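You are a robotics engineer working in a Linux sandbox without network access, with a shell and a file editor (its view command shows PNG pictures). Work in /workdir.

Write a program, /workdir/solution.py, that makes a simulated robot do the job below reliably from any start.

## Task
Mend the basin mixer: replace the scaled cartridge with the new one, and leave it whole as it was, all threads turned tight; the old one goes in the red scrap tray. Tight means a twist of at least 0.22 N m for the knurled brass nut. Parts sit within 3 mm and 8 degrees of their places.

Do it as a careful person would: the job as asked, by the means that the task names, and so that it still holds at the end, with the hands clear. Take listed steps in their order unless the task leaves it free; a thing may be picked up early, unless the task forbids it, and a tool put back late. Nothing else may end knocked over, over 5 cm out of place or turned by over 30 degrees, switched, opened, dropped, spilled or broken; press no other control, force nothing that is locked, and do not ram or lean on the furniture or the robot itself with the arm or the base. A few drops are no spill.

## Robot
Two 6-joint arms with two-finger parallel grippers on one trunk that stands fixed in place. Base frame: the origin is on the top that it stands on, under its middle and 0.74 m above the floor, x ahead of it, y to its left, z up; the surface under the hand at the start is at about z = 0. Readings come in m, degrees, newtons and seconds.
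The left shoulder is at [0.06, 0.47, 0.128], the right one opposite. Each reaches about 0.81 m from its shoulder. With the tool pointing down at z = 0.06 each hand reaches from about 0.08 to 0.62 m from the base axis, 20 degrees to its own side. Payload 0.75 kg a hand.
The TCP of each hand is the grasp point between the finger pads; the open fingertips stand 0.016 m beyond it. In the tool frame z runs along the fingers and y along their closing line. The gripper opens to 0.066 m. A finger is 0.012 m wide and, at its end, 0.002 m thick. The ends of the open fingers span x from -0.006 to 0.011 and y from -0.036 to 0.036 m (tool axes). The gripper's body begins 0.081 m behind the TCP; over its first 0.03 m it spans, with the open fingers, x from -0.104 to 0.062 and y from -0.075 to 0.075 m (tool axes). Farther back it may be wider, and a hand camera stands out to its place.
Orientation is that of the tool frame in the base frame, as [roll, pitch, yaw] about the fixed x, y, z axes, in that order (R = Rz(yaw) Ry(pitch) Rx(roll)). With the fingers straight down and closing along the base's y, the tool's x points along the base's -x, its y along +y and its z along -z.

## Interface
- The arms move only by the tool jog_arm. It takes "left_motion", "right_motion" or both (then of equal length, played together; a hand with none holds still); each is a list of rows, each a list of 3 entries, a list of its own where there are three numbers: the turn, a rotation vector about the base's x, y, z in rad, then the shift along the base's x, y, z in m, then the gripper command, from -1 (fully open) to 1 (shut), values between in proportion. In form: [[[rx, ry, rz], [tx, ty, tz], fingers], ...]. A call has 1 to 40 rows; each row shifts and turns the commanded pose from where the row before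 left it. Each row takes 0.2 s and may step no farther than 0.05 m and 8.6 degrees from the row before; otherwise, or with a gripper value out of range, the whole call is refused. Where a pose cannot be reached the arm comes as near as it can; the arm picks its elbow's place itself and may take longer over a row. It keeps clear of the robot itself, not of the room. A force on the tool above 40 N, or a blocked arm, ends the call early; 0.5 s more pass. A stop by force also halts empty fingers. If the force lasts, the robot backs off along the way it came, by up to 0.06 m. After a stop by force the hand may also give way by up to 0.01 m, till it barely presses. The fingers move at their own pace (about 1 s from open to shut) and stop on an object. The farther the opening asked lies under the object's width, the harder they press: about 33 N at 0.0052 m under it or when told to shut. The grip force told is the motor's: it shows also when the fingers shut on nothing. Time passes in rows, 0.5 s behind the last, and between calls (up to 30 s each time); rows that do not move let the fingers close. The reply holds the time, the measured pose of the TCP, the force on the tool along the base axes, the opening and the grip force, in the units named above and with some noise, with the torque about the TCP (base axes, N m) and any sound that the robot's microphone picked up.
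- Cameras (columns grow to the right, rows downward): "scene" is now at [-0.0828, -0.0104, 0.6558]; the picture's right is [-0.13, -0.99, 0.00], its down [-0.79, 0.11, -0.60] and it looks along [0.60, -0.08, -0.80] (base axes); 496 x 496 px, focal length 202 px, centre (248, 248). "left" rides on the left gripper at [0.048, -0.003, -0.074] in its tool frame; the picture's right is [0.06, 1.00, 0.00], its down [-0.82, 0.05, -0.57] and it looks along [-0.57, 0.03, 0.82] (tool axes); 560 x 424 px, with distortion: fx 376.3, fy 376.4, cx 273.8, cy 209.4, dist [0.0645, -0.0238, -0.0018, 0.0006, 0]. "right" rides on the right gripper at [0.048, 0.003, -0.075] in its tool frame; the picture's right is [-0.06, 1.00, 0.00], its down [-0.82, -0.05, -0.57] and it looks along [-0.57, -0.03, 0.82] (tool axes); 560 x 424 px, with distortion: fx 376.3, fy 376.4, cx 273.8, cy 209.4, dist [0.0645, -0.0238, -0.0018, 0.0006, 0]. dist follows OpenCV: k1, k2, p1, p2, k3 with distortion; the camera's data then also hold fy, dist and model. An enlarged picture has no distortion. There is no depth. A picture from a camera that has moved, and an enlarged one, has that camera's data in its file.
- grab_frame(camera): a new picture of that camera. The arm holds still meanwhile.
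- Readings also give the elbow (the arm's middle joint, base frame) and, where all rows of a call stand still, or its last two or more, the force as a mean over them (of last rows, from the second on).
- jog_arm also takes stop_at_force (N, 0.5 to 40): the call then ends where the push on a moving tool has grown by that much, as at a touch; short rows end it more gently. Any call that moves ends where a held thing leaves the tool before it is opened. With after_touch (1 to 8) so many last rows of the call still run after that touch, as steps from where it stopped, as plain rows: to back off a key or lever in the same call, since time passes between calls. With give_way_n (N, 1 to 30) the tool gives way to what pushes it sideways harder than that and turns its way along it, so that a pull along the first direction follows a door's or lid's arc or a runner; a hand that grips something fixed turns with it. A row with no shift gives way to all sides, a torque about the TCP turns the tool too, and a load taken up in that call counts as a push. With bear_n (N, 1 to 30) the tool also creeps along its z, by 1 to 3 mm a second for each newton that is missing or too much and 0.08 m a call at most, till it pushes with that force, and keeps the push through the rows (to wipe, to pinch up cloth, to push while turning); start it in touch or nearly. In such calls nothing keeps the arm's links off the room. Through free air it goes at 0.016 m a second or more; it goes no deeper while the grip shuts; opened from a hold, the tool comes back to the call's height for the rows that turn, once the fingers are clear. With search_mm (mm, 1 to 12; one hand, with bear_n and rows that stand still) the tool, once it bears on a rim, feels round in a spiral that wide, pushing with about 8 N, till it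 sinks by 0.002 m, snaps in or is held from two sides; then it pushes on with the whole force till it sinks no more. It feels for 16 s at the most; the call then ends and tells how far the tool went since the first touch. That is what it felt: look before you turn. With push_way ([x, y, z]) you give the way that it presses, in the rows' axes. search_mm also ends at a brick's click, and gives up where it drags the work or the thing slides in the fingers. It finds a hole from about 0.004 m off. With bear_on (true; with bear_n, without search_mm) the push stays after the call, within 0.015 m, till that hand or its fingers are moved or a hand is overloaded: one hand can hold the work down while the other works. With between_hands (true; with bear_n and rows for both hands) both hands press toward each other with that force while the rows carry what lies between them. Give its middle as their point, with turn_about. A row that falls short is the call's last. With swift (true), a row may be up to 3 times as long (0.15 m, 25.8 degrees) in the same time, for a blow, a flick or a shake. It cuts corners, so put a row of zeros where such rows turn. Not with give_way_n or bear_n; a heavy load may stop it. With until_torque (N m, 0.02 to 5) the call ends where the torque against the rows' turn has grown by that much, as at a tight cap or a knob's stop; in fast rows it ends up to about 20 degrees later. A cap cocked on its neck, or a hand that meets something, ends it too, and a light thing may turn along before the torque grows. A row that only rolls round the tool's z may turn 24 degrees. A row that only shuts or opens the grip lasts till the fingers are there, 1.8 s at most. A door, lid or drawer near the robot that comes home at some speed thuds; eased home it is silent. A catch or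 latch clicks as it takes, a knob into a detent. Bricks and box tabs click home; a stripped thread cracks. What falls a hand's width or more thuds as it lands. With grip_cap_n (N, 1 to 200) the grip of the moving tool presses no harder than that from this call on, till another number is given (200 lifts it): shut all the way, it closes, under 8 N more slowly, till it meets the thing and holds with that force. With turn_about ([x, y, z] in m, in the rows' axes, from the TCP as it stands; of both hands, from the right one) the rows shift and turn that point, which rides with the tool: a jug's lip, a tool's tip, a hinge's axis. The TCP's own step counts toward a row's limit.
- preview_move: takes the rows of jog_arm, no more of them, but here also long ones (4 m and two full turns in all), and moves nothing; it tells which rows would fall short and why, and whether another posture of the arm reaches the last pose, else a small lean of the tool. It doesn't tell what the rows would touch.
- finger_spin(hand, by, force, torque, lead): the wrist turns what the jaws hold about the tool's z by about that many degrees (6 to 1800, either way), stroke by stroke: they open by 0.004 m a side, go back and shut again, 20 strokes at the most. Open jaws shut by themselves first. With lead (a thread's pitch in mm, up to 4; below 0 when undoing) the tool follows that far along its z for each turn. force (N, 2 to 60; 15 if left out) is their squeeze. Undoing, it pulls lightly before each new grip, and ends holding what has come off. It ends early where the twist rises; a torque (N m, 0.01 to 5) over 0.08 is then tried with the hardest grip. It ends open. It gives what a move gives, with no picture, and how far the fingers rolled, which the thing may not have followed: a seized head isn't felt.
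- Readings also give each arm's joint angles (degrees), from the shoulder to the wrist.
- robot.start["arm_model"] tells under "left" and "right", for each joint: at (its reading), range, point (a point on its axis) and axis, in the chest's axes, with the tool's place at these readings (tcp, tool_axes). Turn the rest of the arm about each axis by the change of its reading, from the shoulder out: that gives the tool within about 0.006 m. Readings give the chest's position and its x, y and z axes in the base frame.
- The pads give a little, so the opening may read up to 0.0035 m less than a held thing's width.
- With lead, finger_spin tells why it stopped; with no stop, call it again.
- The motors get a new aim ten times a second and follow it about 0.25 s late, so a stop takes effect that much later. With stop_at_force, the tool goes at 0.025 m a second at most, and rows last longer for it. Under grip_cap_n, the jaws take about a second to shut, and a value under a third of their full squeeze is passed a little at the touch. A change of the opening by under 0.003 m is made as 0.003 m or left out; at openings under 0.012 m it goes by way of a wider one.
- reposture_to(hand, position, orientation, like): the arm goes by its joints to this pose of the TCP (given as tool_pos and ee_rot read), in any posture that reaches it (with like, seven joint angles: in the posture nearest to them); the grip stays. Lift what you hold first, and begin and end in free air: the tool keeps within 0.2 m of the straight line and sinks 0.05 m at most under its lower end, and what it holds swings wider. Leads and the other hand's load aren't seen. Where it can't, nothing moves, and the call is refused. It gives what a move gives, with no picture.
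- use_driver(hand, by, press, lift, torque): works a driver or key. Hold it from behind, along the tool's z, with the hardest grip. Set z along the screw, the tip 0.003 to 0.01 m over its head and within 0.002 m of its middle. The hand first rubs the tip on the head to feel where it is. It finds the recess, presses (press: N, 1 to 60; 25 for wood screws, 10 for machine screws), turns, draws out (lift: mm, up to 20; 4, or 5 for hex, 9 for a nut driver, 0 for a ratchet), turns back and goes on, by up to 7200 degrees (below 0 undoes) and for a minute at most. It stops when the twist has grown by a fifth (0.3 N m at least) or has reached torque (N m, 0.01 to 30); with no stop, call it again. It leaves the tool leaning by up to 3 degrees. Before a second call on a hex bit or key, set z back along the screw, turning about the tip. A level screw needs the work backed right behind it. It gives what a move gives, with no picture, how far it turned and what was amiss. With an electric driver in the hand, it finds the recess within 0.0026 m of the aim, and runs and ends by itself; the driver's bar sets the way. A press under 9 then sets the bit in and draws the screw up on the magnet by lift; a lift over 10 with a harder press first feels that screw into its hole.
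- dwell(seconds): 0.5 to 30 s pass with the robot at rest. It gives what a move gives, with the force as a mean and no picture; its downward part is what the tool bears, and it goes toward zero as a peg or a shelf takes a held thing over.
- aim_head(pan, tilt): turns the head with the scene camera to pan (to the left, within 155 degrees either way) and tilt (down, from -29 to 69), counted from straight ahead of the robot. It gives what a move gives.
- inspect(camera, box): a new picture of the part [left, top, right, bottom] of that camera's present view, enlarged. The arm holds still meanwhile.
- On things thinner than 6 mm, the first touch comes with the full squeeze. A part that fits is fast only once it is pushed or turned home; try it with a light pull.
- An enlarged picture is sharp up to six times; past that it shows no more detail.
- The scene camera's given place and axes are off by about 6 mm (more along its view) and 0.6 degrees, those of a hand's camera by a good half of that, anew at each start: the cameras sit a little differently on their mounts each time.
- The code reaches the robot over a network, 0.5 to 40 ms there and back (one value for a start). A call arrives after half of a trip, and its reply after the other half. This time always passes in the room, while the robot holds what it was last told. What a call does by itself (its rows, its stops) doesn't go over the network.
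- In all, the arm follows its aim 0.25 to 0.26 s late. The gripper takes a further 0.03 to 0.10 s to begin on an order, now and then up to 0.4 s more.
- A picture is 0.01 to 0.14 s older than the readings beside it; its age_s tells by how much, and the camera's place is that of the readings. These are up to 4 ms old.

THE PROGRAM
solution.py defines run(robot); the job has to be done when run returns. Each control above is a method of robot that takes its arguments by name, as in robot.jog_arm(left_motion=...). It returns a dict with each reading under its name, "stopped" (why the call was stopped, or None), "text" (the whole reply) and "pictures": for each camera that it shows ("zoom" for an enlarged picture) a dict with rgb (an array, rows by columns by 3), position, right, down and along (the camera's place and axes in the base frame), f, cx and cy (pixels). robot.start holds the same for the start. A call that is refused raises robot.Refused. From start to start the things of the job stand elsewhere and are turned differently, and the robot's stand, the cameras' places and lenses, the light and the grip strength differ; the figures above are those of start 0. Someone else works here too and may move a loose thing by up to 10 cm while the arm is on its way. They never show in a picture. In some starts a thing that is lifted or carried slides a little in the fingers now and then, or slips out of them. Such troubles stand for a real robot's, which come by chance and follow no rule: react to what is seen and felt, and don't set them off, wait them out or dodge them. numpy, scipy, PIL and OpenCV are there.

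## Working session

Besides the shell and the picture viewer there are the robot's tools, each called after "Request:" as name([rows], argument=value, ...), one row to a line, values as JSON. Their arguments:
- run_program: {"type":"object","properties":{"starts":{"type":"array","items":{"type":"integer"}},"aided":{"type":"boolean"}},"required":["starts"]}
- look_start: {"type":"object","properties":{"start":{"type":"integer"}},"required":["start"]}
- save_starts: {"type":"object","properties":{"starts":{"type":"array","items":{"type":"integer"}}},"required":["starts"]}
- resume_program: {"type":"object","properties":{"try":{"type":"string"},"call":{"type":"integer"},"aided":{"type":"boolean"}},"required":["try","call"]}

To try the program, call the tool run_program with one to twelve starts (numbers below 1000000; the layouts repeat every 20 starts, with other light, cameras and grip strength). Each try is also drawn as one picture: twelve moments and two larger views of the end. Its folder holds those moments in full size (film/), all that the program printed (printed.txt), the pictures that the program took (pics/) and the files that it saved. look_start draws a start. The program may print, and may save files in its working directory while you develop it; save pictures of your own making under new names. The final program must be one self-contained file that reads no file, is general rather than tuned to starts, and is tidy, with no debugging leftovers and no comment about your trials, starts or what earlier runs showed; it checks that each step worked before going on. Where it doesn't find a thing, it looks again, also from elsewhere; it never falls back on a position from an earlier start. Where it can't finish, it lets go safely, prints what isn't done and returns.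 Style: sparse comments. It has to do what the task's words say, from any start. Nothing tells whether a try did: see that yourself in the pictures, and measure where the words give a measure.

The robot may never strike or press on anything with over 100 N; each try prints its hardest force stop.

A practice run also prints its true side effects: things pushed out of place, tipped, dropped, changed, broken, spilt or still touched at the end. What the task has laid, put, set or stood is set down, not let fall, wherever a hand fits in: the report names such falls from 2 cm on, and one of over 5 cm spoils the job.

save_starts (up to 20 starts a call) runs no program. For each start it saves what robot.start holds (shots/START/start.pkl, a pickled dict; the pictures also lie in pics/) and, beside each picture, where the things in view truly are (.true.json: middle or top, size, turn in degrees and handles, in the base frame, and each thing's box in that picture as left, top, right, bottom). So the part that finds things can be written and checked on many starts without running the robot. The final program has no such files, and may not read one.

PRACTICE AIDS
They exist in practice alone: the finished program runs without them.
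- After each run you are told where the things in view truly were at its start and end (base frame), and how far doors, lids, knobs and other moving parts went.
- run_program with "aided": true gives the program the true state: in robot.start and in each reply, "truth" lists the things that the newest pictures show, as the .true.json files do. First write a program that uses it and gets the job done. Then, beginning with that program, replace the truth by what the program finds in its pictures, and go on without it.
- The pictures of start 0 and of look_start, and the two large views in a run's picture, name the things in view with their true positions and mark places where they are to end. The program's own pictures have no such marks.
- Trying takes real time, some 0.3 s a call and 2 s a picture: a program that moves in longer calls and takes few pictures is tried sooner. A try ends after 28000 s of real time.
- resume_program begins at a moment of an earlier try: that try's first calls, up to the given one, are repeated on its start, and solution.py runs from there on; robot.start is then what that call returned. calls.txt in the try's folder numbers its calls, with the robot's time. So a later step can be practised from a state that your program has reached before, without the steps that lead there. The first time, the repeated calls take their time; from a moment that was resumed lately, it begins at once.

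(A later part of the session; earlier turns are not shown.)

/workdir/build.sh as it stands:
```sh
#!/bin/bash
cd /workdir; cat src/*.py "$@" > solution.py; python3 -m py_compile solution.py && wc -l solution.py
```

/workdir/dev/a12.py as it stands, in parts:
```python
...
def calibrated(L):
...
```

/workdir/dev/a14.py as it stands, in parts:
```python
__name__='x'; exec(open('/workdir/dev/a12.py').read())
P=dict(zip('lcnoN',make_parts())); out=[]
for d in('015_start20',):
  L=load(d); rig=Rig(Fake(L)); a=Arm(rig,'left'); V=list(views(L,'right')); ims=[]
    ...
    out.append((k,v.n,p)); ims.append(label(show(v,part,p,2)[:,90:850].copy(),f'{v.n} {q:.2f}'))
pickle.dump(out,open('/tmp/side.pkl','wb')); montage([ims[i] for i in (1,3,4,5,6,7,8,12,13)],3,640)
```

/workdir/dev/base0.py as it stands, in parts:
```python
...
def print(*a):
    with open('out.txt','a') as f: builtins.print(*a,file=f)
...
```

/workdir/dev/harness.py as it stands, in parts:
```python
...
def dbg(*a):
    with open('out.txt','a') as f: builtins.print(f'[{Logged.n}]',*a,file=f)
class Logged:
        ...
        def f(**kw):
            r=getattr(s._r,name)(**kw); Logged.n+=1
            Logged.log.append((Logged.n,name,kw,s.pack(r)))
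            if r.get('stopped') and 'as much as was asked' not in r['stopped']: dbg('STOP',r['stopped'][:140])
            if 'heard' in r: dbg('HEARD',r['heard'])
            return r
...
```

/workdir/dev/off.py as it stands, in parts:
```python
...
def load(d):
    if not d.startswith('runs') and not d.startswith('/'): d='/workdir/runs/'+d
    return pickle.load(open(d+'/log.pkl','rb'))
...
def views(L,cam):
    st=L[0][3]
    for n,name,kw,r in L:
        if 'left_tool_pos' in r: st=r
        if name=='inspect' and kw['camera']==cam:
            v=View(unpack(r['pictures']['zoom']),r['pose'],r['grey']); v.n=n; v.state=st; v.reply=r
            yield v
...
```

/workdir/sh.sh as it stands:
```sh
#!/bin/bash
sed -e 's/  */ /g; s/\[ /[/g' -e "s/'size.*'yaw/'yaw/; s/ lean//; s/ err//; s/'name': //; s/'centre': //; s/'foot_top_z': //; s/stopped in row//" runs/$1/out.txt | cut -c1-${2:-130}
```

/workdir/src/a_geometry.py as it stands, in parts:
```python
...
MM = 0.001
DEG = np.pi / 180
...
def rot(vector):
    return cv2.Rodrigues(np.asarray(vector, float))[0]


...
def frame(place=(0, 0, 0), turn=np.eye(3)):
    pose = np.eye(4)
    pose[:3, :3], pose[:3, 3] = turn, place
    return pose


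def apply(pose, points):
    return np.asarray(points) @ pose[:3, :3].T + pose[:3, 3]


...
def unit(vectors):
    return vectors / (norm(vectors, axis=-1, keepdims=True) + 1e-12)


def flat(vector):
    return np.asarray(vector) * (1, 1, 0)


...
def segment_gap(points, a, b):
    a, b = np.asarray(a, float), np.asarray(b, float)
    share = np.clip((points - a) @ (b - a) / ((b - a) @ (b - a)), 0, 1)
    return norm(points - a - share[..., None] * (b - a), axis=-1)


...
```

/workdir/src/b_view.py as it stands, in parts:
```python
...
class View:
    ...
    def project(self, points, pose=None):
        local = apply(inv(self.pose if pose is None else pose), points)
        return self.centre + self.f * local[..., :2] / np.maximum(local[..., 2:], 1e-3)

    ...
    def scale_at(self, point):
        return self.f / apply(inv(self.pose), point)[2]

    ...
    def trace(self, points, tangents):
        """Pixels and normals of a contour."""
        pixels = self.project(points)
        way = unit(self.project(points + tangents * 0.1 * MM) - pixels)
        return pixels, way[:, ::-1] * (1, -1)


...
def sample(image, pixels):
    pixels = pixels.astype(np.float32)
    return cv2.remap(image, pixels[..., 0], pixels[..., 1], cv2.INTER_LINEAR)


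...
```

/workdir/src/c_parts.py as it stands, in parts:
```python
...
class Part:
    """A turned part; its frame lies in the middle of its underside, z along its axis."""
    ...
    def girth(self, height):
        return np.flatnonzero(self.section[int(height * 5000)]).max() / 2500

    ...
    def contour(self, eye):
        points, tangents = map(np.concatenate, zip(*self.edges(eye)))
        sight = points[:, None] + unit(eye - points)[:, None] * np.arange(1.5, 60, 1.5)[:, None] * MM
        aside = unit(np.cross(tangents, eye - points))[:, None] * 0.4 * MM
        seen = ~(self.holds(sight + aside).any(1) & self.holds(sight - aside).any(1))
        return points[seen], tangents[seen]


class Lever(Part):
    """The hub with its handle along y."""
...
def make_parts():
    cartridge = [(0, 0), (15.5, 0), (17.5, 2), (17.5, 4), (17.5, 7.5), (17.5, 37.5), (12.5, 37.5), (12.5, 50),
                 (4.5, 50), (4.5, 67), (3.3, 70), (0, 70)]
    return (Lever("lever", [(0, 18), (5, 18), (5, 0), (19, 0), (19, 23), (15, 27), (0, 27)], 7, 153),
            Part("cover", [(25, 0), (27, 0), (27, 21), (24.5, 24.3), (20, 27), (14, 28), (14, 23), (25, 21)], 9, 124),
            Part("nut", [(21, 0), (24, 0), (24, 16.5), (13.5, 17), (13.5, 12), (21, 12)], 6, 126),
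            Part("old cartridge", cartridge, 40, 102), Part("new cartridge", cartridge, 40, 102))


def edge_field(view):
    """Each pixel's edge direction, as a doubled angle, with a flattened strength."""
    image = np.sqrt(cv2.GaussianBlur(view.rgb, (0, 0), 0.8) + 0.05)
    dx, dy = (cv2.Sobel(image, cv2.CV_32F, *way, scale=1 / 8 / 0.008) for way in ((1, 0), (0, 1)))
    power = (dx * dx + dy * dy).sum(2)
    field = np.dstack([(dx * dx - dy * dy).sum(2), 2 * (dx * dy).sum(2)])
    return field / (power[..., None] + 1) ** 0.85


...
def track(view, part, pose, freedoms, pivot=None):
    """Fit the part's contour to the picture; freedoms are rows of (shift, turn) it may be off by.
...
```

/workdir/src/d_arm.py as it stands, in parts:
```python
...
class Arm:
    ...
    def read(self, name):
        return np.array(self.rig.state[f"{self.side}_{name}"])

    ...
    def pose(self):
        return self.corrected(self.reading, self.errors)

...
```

View /tmp/m.png

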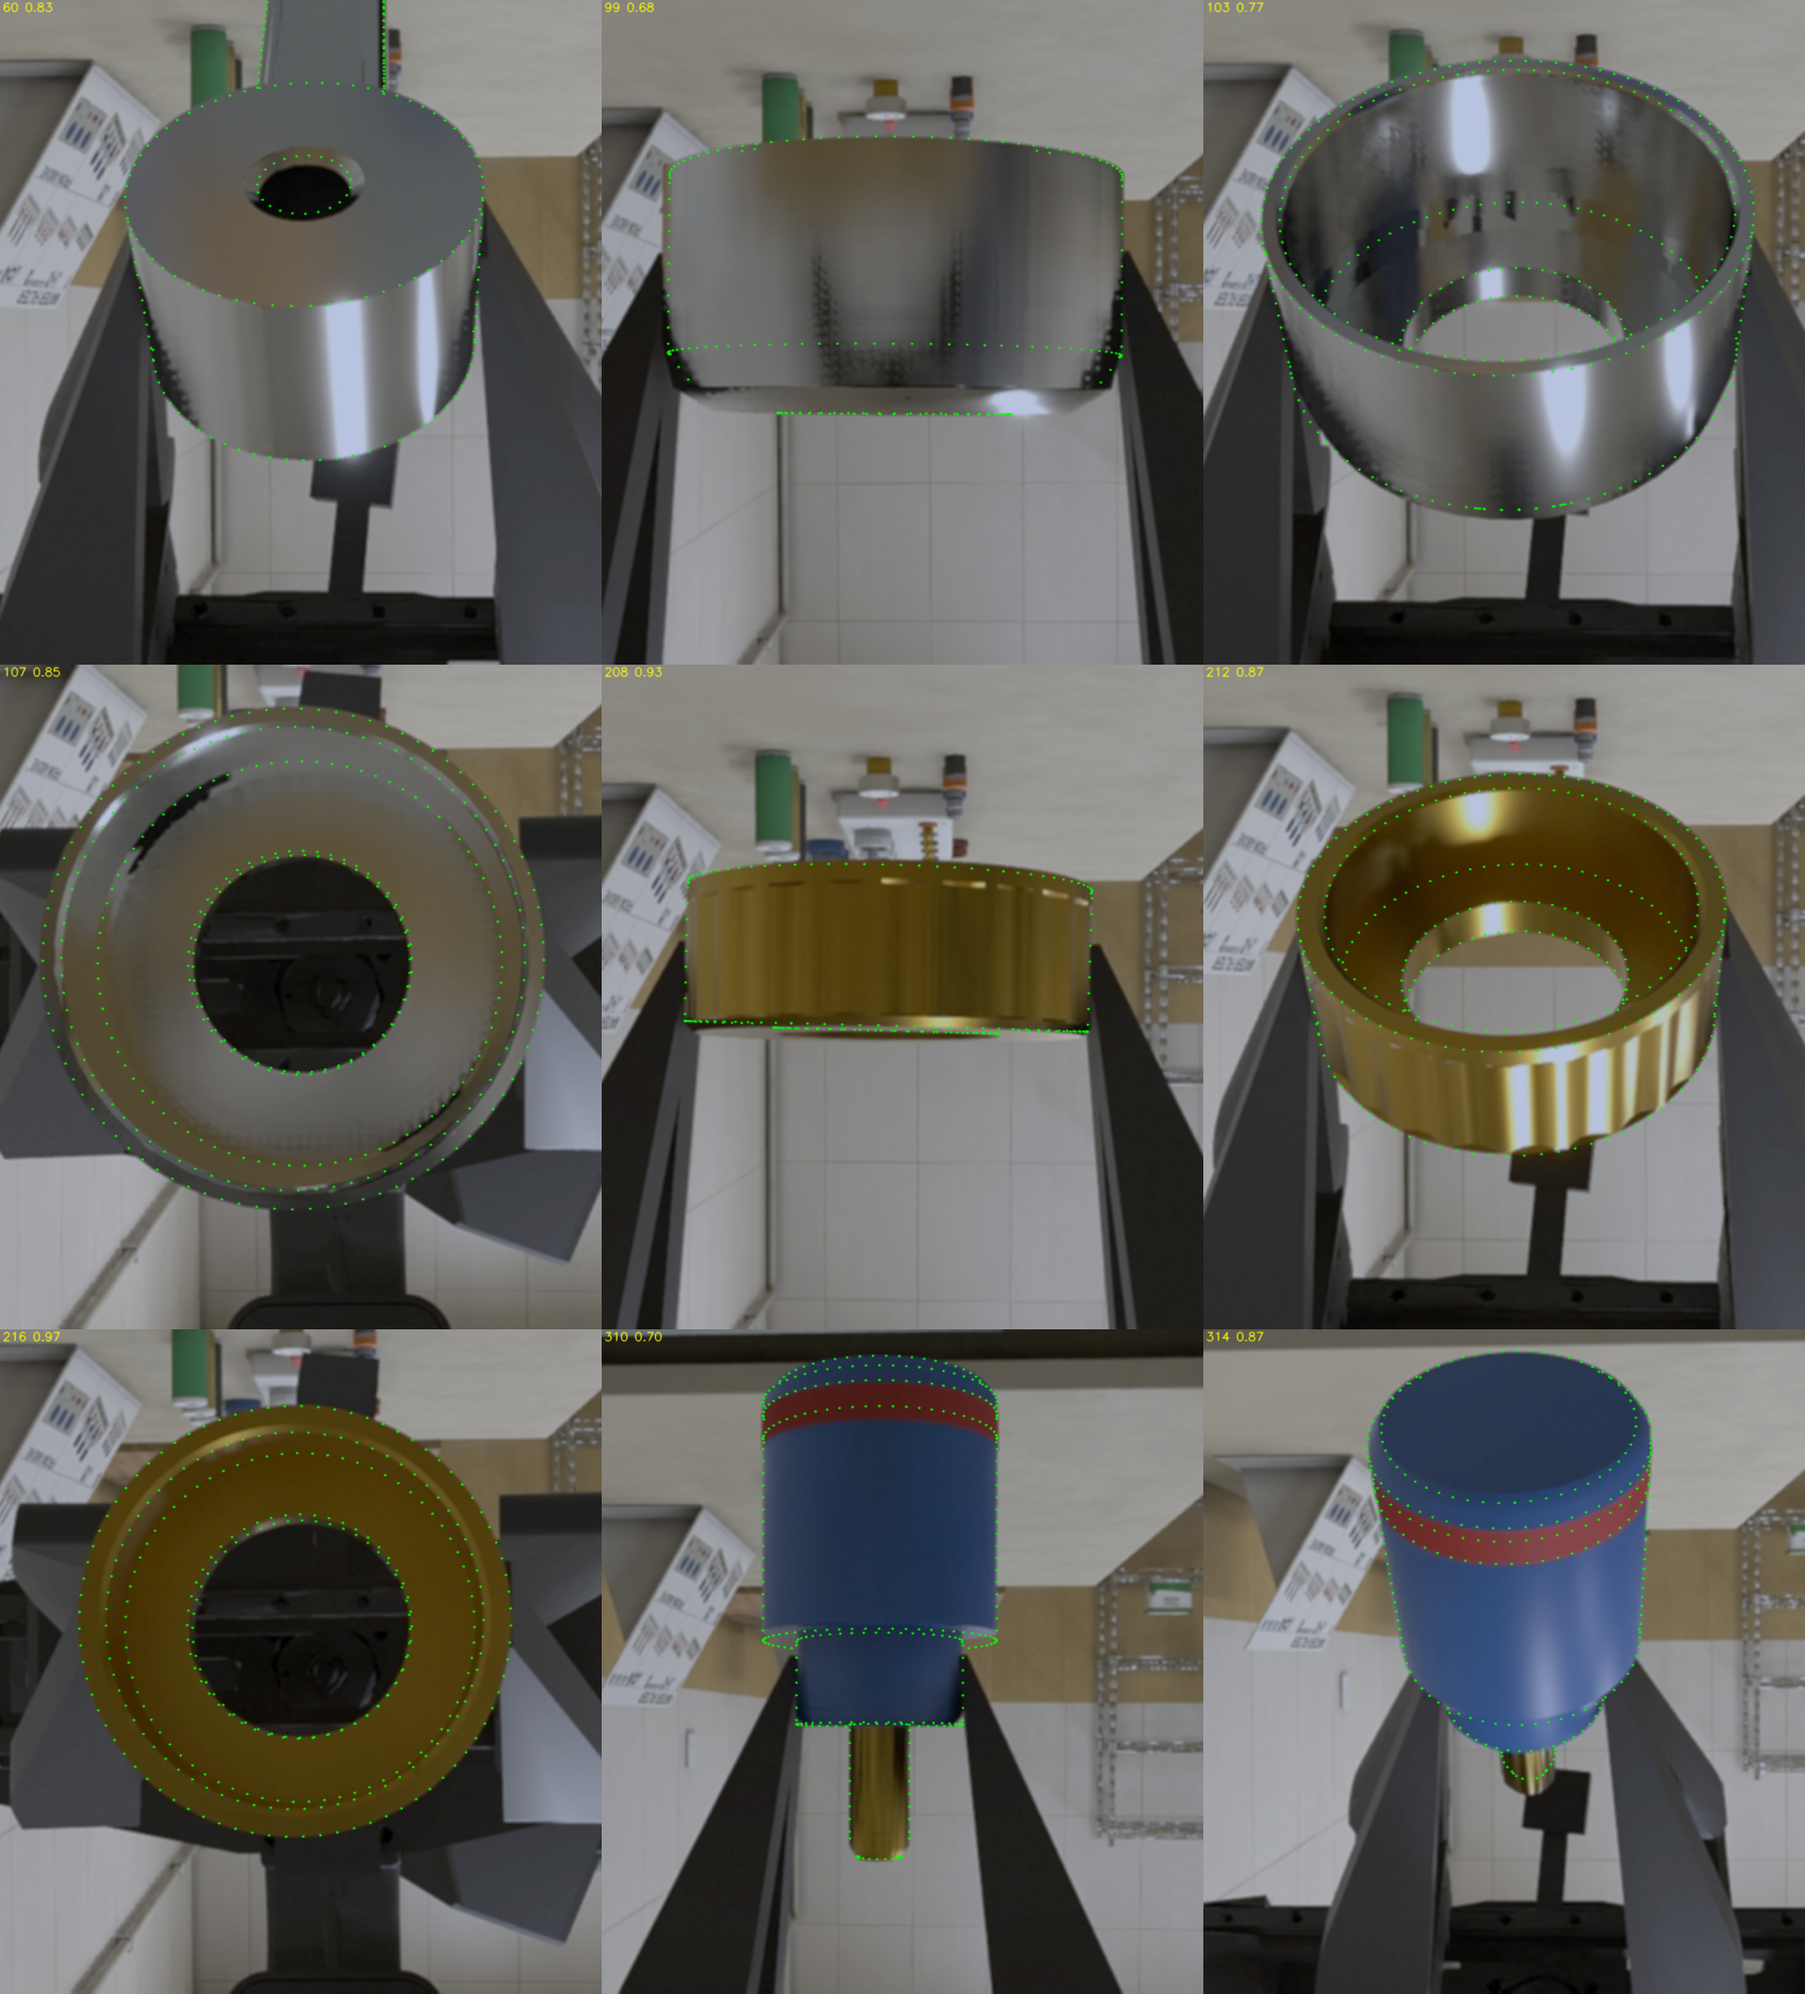

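```bash
cd /workdir; python3 - <<'EOF'
p='/workdir/src/c_parts.py'; s=open(p).read()
a=s.index("    cartridge = ["); b=s.index("def edge_field")
s=s[:a]+'''    cartridge = [(0, 0), (15.5, 0), (17.5, 2), (17.5, 4.5), (17.5, 9.5), (17.5, 37), (12.5, 37), (12.5, 49), (11.5, 50),
                 (4.4, 50), (4.4, 68), (3, 70), (0, 70)]
    lever = [(0, 19), (5, 19), (5, 1.5), (6.4, 0), (19, 0), (19, 23), (15, 27), (0, 27)]
    cover = [(25, 0), (27, 0), (27, 18), (25.5, 25), (19, 28), (14, 28), (14, 23.3), (22, 22.5), (24.5, 19)]
    nut = [(21, 0), (23.7, 0), (23.8, 16), (23, 17), (13.5, 17), (13.5, 12), (21, 12)]
    return (Lever("lever", lever, 7, 153), Part("cover", cover, 9, 124), Part("nut", nut, 6, 126),
            Part("old cartridge", cartridge, 40, 102), Part("new cartridge", cartridge, 40, 102))


'''+s[b:]
open(p,'w').write(s)
EOF
cat > dev/a15.py <<'EOF'
__name__='x'; exec(open('/workdir/dev/a12.py').read())
import os
P=dict(zip('lcnoN',make_parts()))
def handviews(d,upto=999):
    L=load(d); V,m=calibrated(L); marks=[(int(l[1:l.index(']')]),l) for l in open(f'runs/{d}/out.txt') if '---' in l]
    for n,v in V.items():
        ls=[l for k,l in marks if k<=n]
        if not ls or n>upto: continue
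        l=ls[-1]; k='l' if 'lever' in l else 'c' if 'cover' in l else 'n' if 'nut' in l else 'N' if 'new' in l else 'o'; part=P[k]
        T=v.tool; tip=apply(T,(.0015,0,.016)); x,y,z=T[:3,:3].T
        held=abs(v.width-part.girth(part.pinch))<.003
        if held: p0=frame(tip-Z*part.pinch); fr=[(x*.002,O),(z*.002,O),(O,y*3*DEG),(y*.0004,O),(O,x*.7*DEG)]
        elif tip[2]<.12: p0=frame(flat(tip)); fr=[(X*.005,O),(Y*.005,O),(Z*.002,O)]
        else: continue
        if k=='l': fr.append((O,Z*4*DEG))
        p,q=track(v,part,p0,fr,tip if held else None); v.held=held; v.m=m; v.tag=f'{d[-2:]}:{n}'
        yield k,v,p,q
if sys.argv[1:]==['fit']:
  D=[]
  for d,u in(('015_start20',505),('015_start40',310),('014_start4',191),('014_start7',202)):
    D+=[(k,v,p) for k,v,p,q in handviews(d,u) if k!='o' and q>.6]
  VR={v.n:v for v in views(load('015_start20'),'right')}
  for k,n,p in pickle.load(open('/tmp/side.pkl','rb')):
    v=VR[n]; x,y,z=v.pose[:3,:3].T; p,q=track(v,P[k],p,[(x*.0005,O),(y*.0005,O),(z*.002,O),(O,x*2*DEG),(O,y*2*DEG),(O,z*2*DEG)]); D+=[(k,v,p)]
  for key in 'lcnN':
    part=P[key]; Dk=[[v,p,edge_field(v)*v.clear[...,None]] for k,v,p in D if k==key]; p0=part.profile.copy(); n=len(p0)
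    for it,reach in enumerate((.9,.7,.5,.4,.3,.3)):
        A=[];B=[];cnt=np.zeros(n);tot=np.zeros(n)
        for i,(v,p,F) in enumerate(Dk):
            pts,tg=part.contour(apply(inv(p),v.pose[:3,3])); px,nr=v.trace(apply(p,pts),tg@p[:3,:3].T); sc=v.scale_at(p[:3,3])*MM
            st=np.linspace(-reach*sc,reach*sc,41); f=sample(F,px[:,None]+nr[:,None]*st[:,None]); s=f[...,0]*(nr[:,:1]**2-nr[:,1:]**2)+f[...,1]*2*nr[:,:1]*nr[:,1:]
            j=s.argmax(1); ok=(j>0)&(j<40)&(s.max(1)>.3); off=st[j]
            rz=np.c_[norm(pts[:,:2],axis=1),pts[:,2]]; pr=part.profile; W=np.zeros((len(pts),n))
            g=np.array([segment_gap(rz,pr[a],pr[a+1]) for a in range(n-1)]).argmin(0); t=np.clip(((rz-pr[g])*(pr[g+1]-pr[g])).sum(1)/((pr[g+1]-pr[g])**2).sum(1),0,1); W[np.arange(len(g)),g]=1-t; W[np.arange(len(g)),g+1]=t
            cnt+=(W>.99)[ok].sum(0); tot+=(W>.99).sum(0)
            dd=lambda d:((v.project(apply(p,pts+d*1e-5))-px)*nr).sum(1)/1e-2
            J=np.zeros((len(pts),2*n+6*len(Dk))); J[:,:n]=W*dd(unit(flat(pts)))[:,None]; J[:,n:2*n]=W*dd(Z)[:,None]
            for c in range(3): J[:,2*n+6*i+c]=dd(np.eye(3)[c]); J[:,2*n+6*i+3+c]=dd(np.cross(np.eye(3)[c],pts)*DEG*1e3)
            w=1/np.sqrt(1+(off/(reach*sc/3))**2); A.append((J*w[:,None])[ok]); B.append((off*w)[ok])
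        pw=np.r_[np.where((p0[:,0]>p0[:,0].max()-1e-6)|(p0[:,0]==0),300,2),np.where((p0[:,1]==0)|(p0[:,1]==p0[:,1].max()),1000,2),np.full(6*len(Dk),.3)]
        x=np.linalg.lstsq(np.vstack(A+[np.diag(pw)]),np.concatenate(B+[pw*np.r_[(p0-part.profile).T.ravel()*1e3,np.zeros(6*len(Dk))]]),rcond=None)[0]
        part.profile=part.profile+x[:2*n].reshape(2,n).T*MM
        if key=='N': part.profile[2:6,0]=.0175
        for i,e in enumerate(Dk): e[1]=e[1]@frame(x[2*n+6*i:][:3]*MM,rot(x[2*n+6*i+3:][:3]*DEG))
    print(key,len(Dk),[(round(r*1e3,2),round(z*1e3,2),f'{int(c)}/{int(t)}') for (r,z),c,t in zip(part.profile.tolist(),cnt,tot)])
EOF
python3 dev/a15.py fit
```

```text
l 19 [(0.0, 19.0, '2/8'), (5.21, 18.98, '12/12'), (4.85, 1.4, '39/44'), (6.42, -0.0, '50/54'), (19.0, -0.0, '353/405'), (19.0, 22.88, '916/2423'), (14.96, 27.0, '764/863'), (-0.0, 27.0, '0/0')]
c 21 [(25.42, 0.0, '414/523'), (27.0, 0.0, '652/774'), (27.0, 18.68, '103/233'), (25.67, 25.18, '1116/1594'), (18.94, 28.0, '29/30'), (13.65, 28.0, '588/1000'), (13.52, 22.96, '487/680'), (22.14, 23.13, '40/105'), (24.5, 19.0, '0/0')]
n 19 [(20.85, 0.0, '156/330'), (23.83, -0.0, '594/685'), (23.8, 15.79, '1036/1340'), (22.92, 17.0, '925/1310'), (13.12, 17.0, '787/871'), (13.18, 11.93, '439/603'), (20.99, 12.08, '59/104')]
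N 8 [(-0.0, 0.0, '0/0'), (15.93, 0.0, '119/135'), (17.5, 2.06, '172/264'), (17.5, 4.06, '191/219'), (17.5, 9.05, '196/204'), (17.5, 36.14, '227/301'), (12.61, 36.58, '72/133'), (12.5, 48.14, '49/103'), (11.34, 50.13, '154/228'), (4.37, 49.9, '49/71'), (4.48, 67.75, '19/34'), (3.31, 70.0, '92/103'), (-0.0, 70.0, '0/0')]
```

```bash
cd /workdir; python3 - <<'EOF'
p='/workdir/src/c_parts.py'; s=open(p).read()
a=s.index("    cartridge = ["); b=s.index('    return (Lever("lever"')
s=s[:a]+'''    cartridge = [(0, 0), (15.9, 0), (17.5, 2), (17.5, 4), (17.5, 9), (17.5, 36.2), (12.5, 36.2), (12.5, 48.5),
                 (11.3, 50), (4.4, 50), (4.4, 68), (3.3, 70), (0, 70)]
    lever = [(0, 19), (4.9, 19), (4.9, 1.4), (6.4, 0), (19, 0), (19, 23), (15, 27), (0, 27)]
    cover = [(25.4, 0), (27, 0), (27, 18.7), (25.7, 25.2), (19, 28), (13.6, 28), (13.6, 23), (24, 23)]
    nut = [(21, 0), (23.8, 0), (23.8, 15.9), (22.9, 17), (13.1, 17), (13.1, 12), (21, 12)]
'''+s[b:]
open(p,'w').write(s)
EOF
cat >> dev/a15.py <<'EOF'
else:
  for d,u in(('015_start20',519),('015_start40',497),('014_start4',290)):
    last=None
    for k,v,p,q in handviews(d,u):
        h=inv(v.tool)@p
        if k!=last: print('\n'+d[-2:],k,end=' '); last=k
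        print(f'{v.n}:{q:.2f}',(f'H({h[0,3]*1e3:.1f},{h[1,3]*1e3:.1f},{h[2,3]*1e3:.1f},p{h[0,2]/DEG:.1f})' if v.held else '')+(f'W{tuple((p[:3,3]*1e3).round(1).tolist())}'.replace(' ','') if not v.held or abs(p[2,3]-P[k].seat)<.006 else ''),end=' ')
EOF
python3 dev/a15.py
```

```text
20 l 51:0.97 H(-0.6,-0.0,25.8,p-0.0) 71:0.95 H(-0.3,0.0,25.7,p-0.4) 79:0.96 W(326.8,358.4,-0.7) 
20 c 95:0.94 H(1.1,0.0,26.1,p0.1) 114:0.87 H(1.2,0.0,26.1,p0.1) 123:0.95 W(268.1,331.7,-2.3) 
20 n 204:0.98 H(1.6,0.0,22.2,p0.1) 223:0.99 H(1.7,0.0,22.1,p-0.2) 232:0.99 W(197.3,303.1,0.4) 
20 o 250:0.85 H(-3.6,-0.1,54.5,p6.9) 269:0.89 H(-0.8,-0.1,56.6,p3.7) 277:0.91 W(266.1,419.3,0.4) 
20 N 294:0.94 W(222.1,195.9,-0.8) 305:0.94 H(2.2,-0.0,56.0,p-0.4) 333:0.93 H(2.6,-0.0,56.4,p-1.0) 
20 n 400:1.00 W(197.5,302.7,0.3) 410:0.99 H(1.2,0.0,20.6,p1.2) 416:0.99 H(1.7,0.0,25.2,p-0.2) 
20 c 493:0.96 W(268.2,331.7,-1.6) 503:0.88 H(3.3,0.0,26.1,p-0.2) 513:0.93 H(3.3,0.0,26.2,p-0.1) 
40 l 44:0.97 H(-0.0,-0.0,25.7,p-0.3) 64:0.95 H(0.5,-0.0,25.5,p4.3) 71:0.97 W(328.0,359.0,-0.7) 
40 c 86:0.97 H(1.0,-0.0,25.9,p0.1) 105:0.89 H(1.0,0.1,25.9,p0.1) 114:0.96 W(269.4,330.1,-2.0) 
40 n 201:0.11 W(206.5,315.4,3.7) 213:0.04 W(204.1,305.1,-1.3) 
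40 o 231:0.71 H(7.6,0.4,54.2,p-1.3) 250:0.71 H(-0.1,-0.2,62.5,p2.3) 258:0.74 W(268.3,419.6,3.4) 
40 N 278:0.95 W(222.3,196.2,-0.6) 289:0.93 H(2.1,-0.1,55.9,p-0.4) 312:0.93 H(2.3,-0.1,55.9,p-0.5) 
40 n 389:0.00 W(210.5,297.9,1.2) 398:0.14 W(210.8,317.2,1.5) 
40 c 475:0.98 W(269.4,330.0,-1.9) 484:0.95 H(3.1,0.0,32.2,p1.2) 489:0.94 H(2.9,-0.0,32.5,p1.7) 
t4 l 42:0.97 H(1.3,-0.0,24.0,p-0.5)W(204.7,99.2,152.1) 45:0.98 H(0.4,-0.1,25.6,p-0.2) 49:0.95 H(0.5,-0.0,25.7,p-0.5) 56:0.97 H(0.6,-0.0,25.6,p-0.8) 60:0.96 W(327.9,359.4,-1.3) 
t4 c 74:0.76 H(0.3,-0.2,26.2,p0.4)W(205.0,99.1,122.1) 77:0.99 H(0.4,-0.1,26.2,p0.3) 83:0.95 H(0.5,-0.0,26.1,p0.3) 91:0.97 H(0.7,-0.1,26.1,p-0.4) 95:0.95 W(269.6,329.2,-2.6) 
t4 n 168:0.76 H(0.7,-0.0,21.0,p-1.3)W(205.0,99.6,130.1) 171:1.00 H(0.3,-0.0,21.3,p-0.4) 177:1.00 H(0.4,0.0,21.2,p-0.7) 185:1.00 H(0.6,0.0,21.2,p-1.1) 189:0.99 W(200.2,300.2,0.1) 
t4 o 207:0.84 H(-0.2,-0.3,54.3,p1.5)W(205.1,99.0,102.0) 210:0.93 H(-5.2,0.1,54.5,p7.5) 222:0.88 H(-4.6,-0.0,54.8,p6.8) 229:0.87 H(-2.7,-0.2,54.8,p4.5) 233:0.88 W(270.8,417.2,0.4) 246:0.88 W(271.0,417.1,0.1) 257:0.89 H(-1.4,0.0,55.3,p-0.2) 260:0.89 H(-1.4,-0.1,55.2,p-0.1) 265:0.87 H(-1.4,0.0,55.4,p-0.3) 289:0.64 H(0.3,0.2,61.9,p12.3) 
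```

```bash
cd /workdir
python3 - <<'EOF'
p='/workdir/src/c_parts.py'; s=open(p).read()
s=s.replace("(19, 0), (19, 23), (15, 27), (0, 27)]","(18.9, 0), (18.9, 23), (14.9, 27), (0, 27)]")
s=s.replace("[(25.4, 0), (27, 0), (27, 18.7), (25.7, 25.2), (19, 28), (13.6, 28), (13.6, 23), (24, 23)]","[(25, 0), (26.6, 0), (26.6, 18.5), (25.3, 24.9), (18.7, 27.7), (13.4, 27.7), (13.4, 22.7), (23.7, 22.7)]")
open(p,'w').write(s)
EOF
sed -n '464,470p' runs/015_start20/calls.txt | cut -c1-160; cat > dev/e12.py <<'EOF'
@logged
def run(robot):
    S={'r':robot.start,'g':1.0}
    def go(deg,rows=1,still=0,shift=(0,0,0)):
        z=Rotation.from_euler('xyz',np.array(S['r']['left_ee_rot'])*DEG).as_matrix()[:,2]
        r=S['r']=robot.jog_arm(left_motion=[[(z*deg*DEG/rows).tolist(),[v/rows for v in shift],S['g']]]*rows+[[[0,0,0],[0,0,0],S['g']]]*still)
        dbg(deg,r['left_joint angles'][6],r['left_wrist_torque'][2],(np.array(r['left_tool_pos'])*1e3).round(1),r['left_wrist_force'],r['left_gripper_width'])
    go(0); go(190,12); go(0,1,3)
    for i in range(26): go(1,1,3)
    for i in range(14): go(-1,1,3)
EOF
./build.sh dev/harness.py dev/e12.py
```

```text
464 672.6 s jog_arm
465 673.9 s jog_arm
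466 675.3 s jog_arm
467 676.6 s jog_arm
468 678.2 s jog_arm
469 679.4 s jog_arm
470 680.1 s jog_arm
745 solution.py
```

Request:
resume_program(try="015_start20", call=465, aided=true)

```text
start 20: the program ran to its end; ended at 733 s after 43 calls; force stops 2, the hardest at 42 N; side effects: tp nut is still touched; picture: runs/016_start20/film.png
truly, at the start (base frame, m): new cartridge middle [0.222, 0.197, 0.035], turned 33.0 degrees; chrome cover middle [0.305, 0.1, 0.138], turned -90.0 degrees; mixer lever middle [0.305, 0.135, 0.167], turned -90.0 degrees; red scrap tray top [0.325, -0.084, 0.004], turned 122.0 degrees; mixer leaflet middle [0.592, 0.207, 0.133], turned -75.0 degrees; red scrap tray middle [0.325, -0.084, 0.014], turned 122.0 degrees
truly, at the end (base frame, m): new cartridge middle [0.305, 0.1, 0.137], turned 32.0 degrees; chrome cover middle [0.267, 0.333, 0.014], turned -90.0 degrees; knurled brass nut middle [0.305, 0.1, 0.134], turned 14.0 degrees; mixer lever middle [0.326, 0.393, 0.014], turned -90.0 degrees; scaled cartridge middle [0.265, 0.419, 0.035], turned -90.0 degrees; red scrap tray top [0.325, -0.084, 0.004], turned 122.0 degrees; red scrap tray middle [0.325, -0.084, 0.014], turned 122.0 degrees; mixer leaflet middle [0.592, 0.207, 0.133], turned -75.0 degrees
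```

```bash
cd /workdir; ./sh.sh 016_start20
```

```text
[1] 0 149.8 0.0 [307.8 99.9 147.8] [-0.6, 0.0, 0.1] 0.0469
[2] 190 -39.2 0.09 [307.9 99.8 148.9] [-0.4, 0.4, 0.2] 0.0468
[3] 0 -39.5 0.12 [308. 99.8 148.9] [-1.5, 1.6, 0.4] 0.0468
[4] 1 -40.1 0.1 [308.1 100. 148.9] [2.5, -1.7, 0.6] 0.0465
[5] 1 -40.8 0.12 [308.1 100. 149. ] [-0.4, 1.0, -0.8] 0.0465
[6] 1 -42.2 0.09 [308.2 100.4 149.2] [-1.2, 1.9, 0.1] 0.0465
[7] 1 -42.7 0.16 [308.3 100.4 149.2] [-0.8, -1.1, -0.4] 0.0465
[8] 1 -43.8 0.17 [308.4 100.6 149.3] [0.1, 0.6, -0.9] 0.0463
[9] 1 -44.4 0.22 [308.4 100.6 149.3] [-2.3, 1.7, 0.7] 0.0463
[10] 1 -45.2 0.23 [308.4 100.6 149.3] [-2.9, 3.8, -0.1] 0.0463
[11] 1 -46.3 0.22 [308.5 100.8 149.4] [-2.3, 4.2, 0.0] 0.0463
[12] 1 -46.9 0.31 [308.5 100.8 149.4] [-2.0, 2.6, 0.0] 0.0463
[13] 1 -47.8 0.27 [308.5 100.9 149.4] [-0.9, 1.2, -0.3] 0.0463
[14] 1 -48.8 0.31 [308.5 100.9 149.4] [-2.9, 2.8, -0.9] 0.0463
[15] 1 -49.8 0.34 [308.5 100.9 149.4] [-1.3, 0.9, 0.9] 0.0463
[16] 1 -50.3 0.38 [308.5 100.8 149.4] [-0.9, 0.4, 0.7] 0.0463
[17] 1 -51.4 0.4 [308.5 100.7 149.4] [-3.4, 2.9, -0.5] 0.0463
[18] 1 -52.5 0.44 [308.5 100.8 149.4] [-1.1, 1.3, -0.3] 0.0463
[19] 1 -53.4 0.44 [308.6 100.9 149.5] [-2.2, 3.8, -0.2] 0.0463
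[20] 1 -53.8 0.49 [308.6 100.9 149.4] [-0.5, 0.4, 1.3] 0.0463
[21] 1 -54.7 0.53 [308.6 100.9 149.5] [-2.4, 4.6, 0.1] 0.0463
[22] 1 -55.5 0.55 [308.6 100.9 149.5] [-2.9, 2.2, -0.2] 0.0463
[23] 1 -56.6 0.56 [308.7 101.1 149.6] [-2.5, 2.4, 0.5] 0.0463
[24] 1 -57.1 0.56 [308.8 101.2 149.6] [-2.7, 2.6, -0.3] 0.0463
[25] 1 -58.2 0.55 [308.9 101.5 149.7] [-2.3, 3.5, -0.1] 0.0463
[26] 1 -59.6 0.47 [309.1 102. 149.6] [-3.4, 3.4, -0.8] 0.0463
[27] 1 -60.7 0.51 [309.2 102.2 149.6] [-3.6, 3.2, -0.5] 0.0465
[28] 1 -61.7 0.56 [309.4 102.5 149.7] [-2.8, 3.3, 0.8] 0.0465
[29] 1 -62.5 0.58 [309.5 102.5 149.6] [-0.2, 0.0, 3.7] 0.0466
[30] -1 -62.6 0.38 [309.5 102.5 149.6] [0.5, -0.6, 1.4] 0.0466
[31] -1 -62.7 0.24 [309.5 102.5 149.6] [0.7, 1.9, 1.3] 0.0466
[32] -1 -62.7 0.11 [309.5 102.5 149.6] [-0.2, -0.8, 5.8] 0.0466
[33] -1 -62.6 0.0 [309.4 102.5 149.5] [0.3, -0.4, 4.8] 0.0466
[34] -1 -62.6 -0.21 [309.4 102.5 149.5] [0.5, 1.1, 3.8] 0.0466
[35] -1 -62.2 -0.27 [309.4 102.5 149.6] [0.5, 1.2, 3.5] 0.0465
[36] -1 -61.4 -0.32 [309.4 102.7 149.6] [-0.1, 2.3, 2.1] 0.0465
[37] -1 -60.7 -0.33 [309.4 102.8 149.6] [0.8, 2.5, 3.2] 0.0463
[38] -1 -59.6 -0.38 [309.4 102.9 149.6] [0.9, 2.2, 2.9] 0.0463
[39] -1 -58.3 -0.32 [309.2 102.7 149.6] [1.3, 0.9, 1.4] 0.0463
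[40] -1 -57.6 -0.3 [309.1 102.4 149.6] [-0.2, 1.7, 1.8] 0.0463
[41] -1 -56.4 -0.31 [308.9 102.1 149.5] [0.5, 0.5, 1.6] 0.0463
[42] -1 -55.7 -0.38 [308.9 102. 149.5] [-1.6, 2.7, 0.4] 0.0463
[43] -1 -54.8 -0.35 [308.8 101.7 149.4] [1.6, -0.1, 3.1] 0.0463
[43] cpu 0.1 wall 92
```

```bash
cd /workdir && ls . src dev && cat src/a_geometry.py
```

```text
.:
__pycache__
build.sh
dev
mont.py
pics
runs
sh.sh
shots
solution.py
src
start0

dev:
V.pkl
a1.py
a10.py
a11.py
a12.py
a13.py
a14.py
a15.py
a2.py
a3.py
a4.py
a5.py
a6.py
a7.py
a8.py
a9.py
base0.py
e1.py
e10.py
e11.py
e12.py
e2.py
e3.py
e4.py
e5.py
e6.py
e7.py
e8.py
e9.py
harness.py
lg.py
off.py
vis0.py

src:
a_geometry.py
b_view.py
c_parts.py
d_arm.py
"""Mend the basin mixer: strip it, swap the cartridge, build it up again.

The head camera finds the things. Each arm then calibrates itself against the
fixed mixer with its own camera, which afterwards measures every part, on the
table and in the fingers. Lengths are in metres and angles in radians.
"""
from itertools import product

import cv2
import numpy as np
from numpy.linalg import inv, norm
from scipy import ndimage
from scipy.optimize import least_squares
from scipy.spatial.transform import Rotation

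MM = 0.001
DEG = np.pi / 180
X, Y, Z = np.eye(3)


class Failed(Exception):
    """The job cannot go on."""


class Retry(Exception):
    """A step did not work and has to be begun again."""


# ---------------------------------------------------------------- geometry

def rot(vector):
    return cv2.Rodrigues(np.asarray(vector, float))[0]


def rotvec(matrix):
    return Rotation.from_matrix(matrix[:3, :3]).as_rotvec()


def frame(place=(0, 0, 0), turn=np.eye(3)):
    pose = np.eye(4)
    pose[:3, :3], pose[:3, 3] = turn, place
    return pose


def apply(pose, points):
    return np.asarray(points) @ pose[:3, :3].T + pose[:3, 3]


def shifted(pose, by):
    return frame(by) @ pose


def turned(pose, vector, about):
    turn = rot(vector)
    return frame(about - turn @ about, turn) @ pose


def unit(vectors):
    return vectors / (norm(vectors, axis=-1, keepdims=True) + 1e-12)


def flat(vector):
    return np.asarray(vector) * (1, 1, 0)


def wrap(angle):
    return (angle + np.pi) % (2 * np.pi) - np.pi


def heading(vector):
    return np.arctan2(vector[1], vector[0])


def lean_of(pose):
    return np.arccos(np.clip(pose[2, 2], -1, 1))


def hand_turn(yaw, tilt=0.0):
    """Fingers down, camera looking toward yaw; tilt swings the tips that way."""
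    return rot(Z * yaw) @ rot(Y * (np.pi - tilt))


def segment_gap(points, a, b):
    a, b = np.asarray(a, float), np.asarray(b, float)
    share = np.clip((points - a) @ (b - a) / ((b - a) @ (b - a)), 0, 1)
    return norm(points - a - share[..., None] * (b - a), axis=-1)


def box_gap(points, low, high):
    out = np.maximum(np.asarray(low) - points, points - np.asarray(high))
    return norm(np.maximum(out, 0), axis=-1) + np.minimum(out.max(-1), 0)


def solve(residuals, start, scale=1.0):
    return least_squares(residuals, start, loss="soft_l1", f_scale=scale, max_nfev=25, xtol=1e-4, ftol=1e-4).x
```

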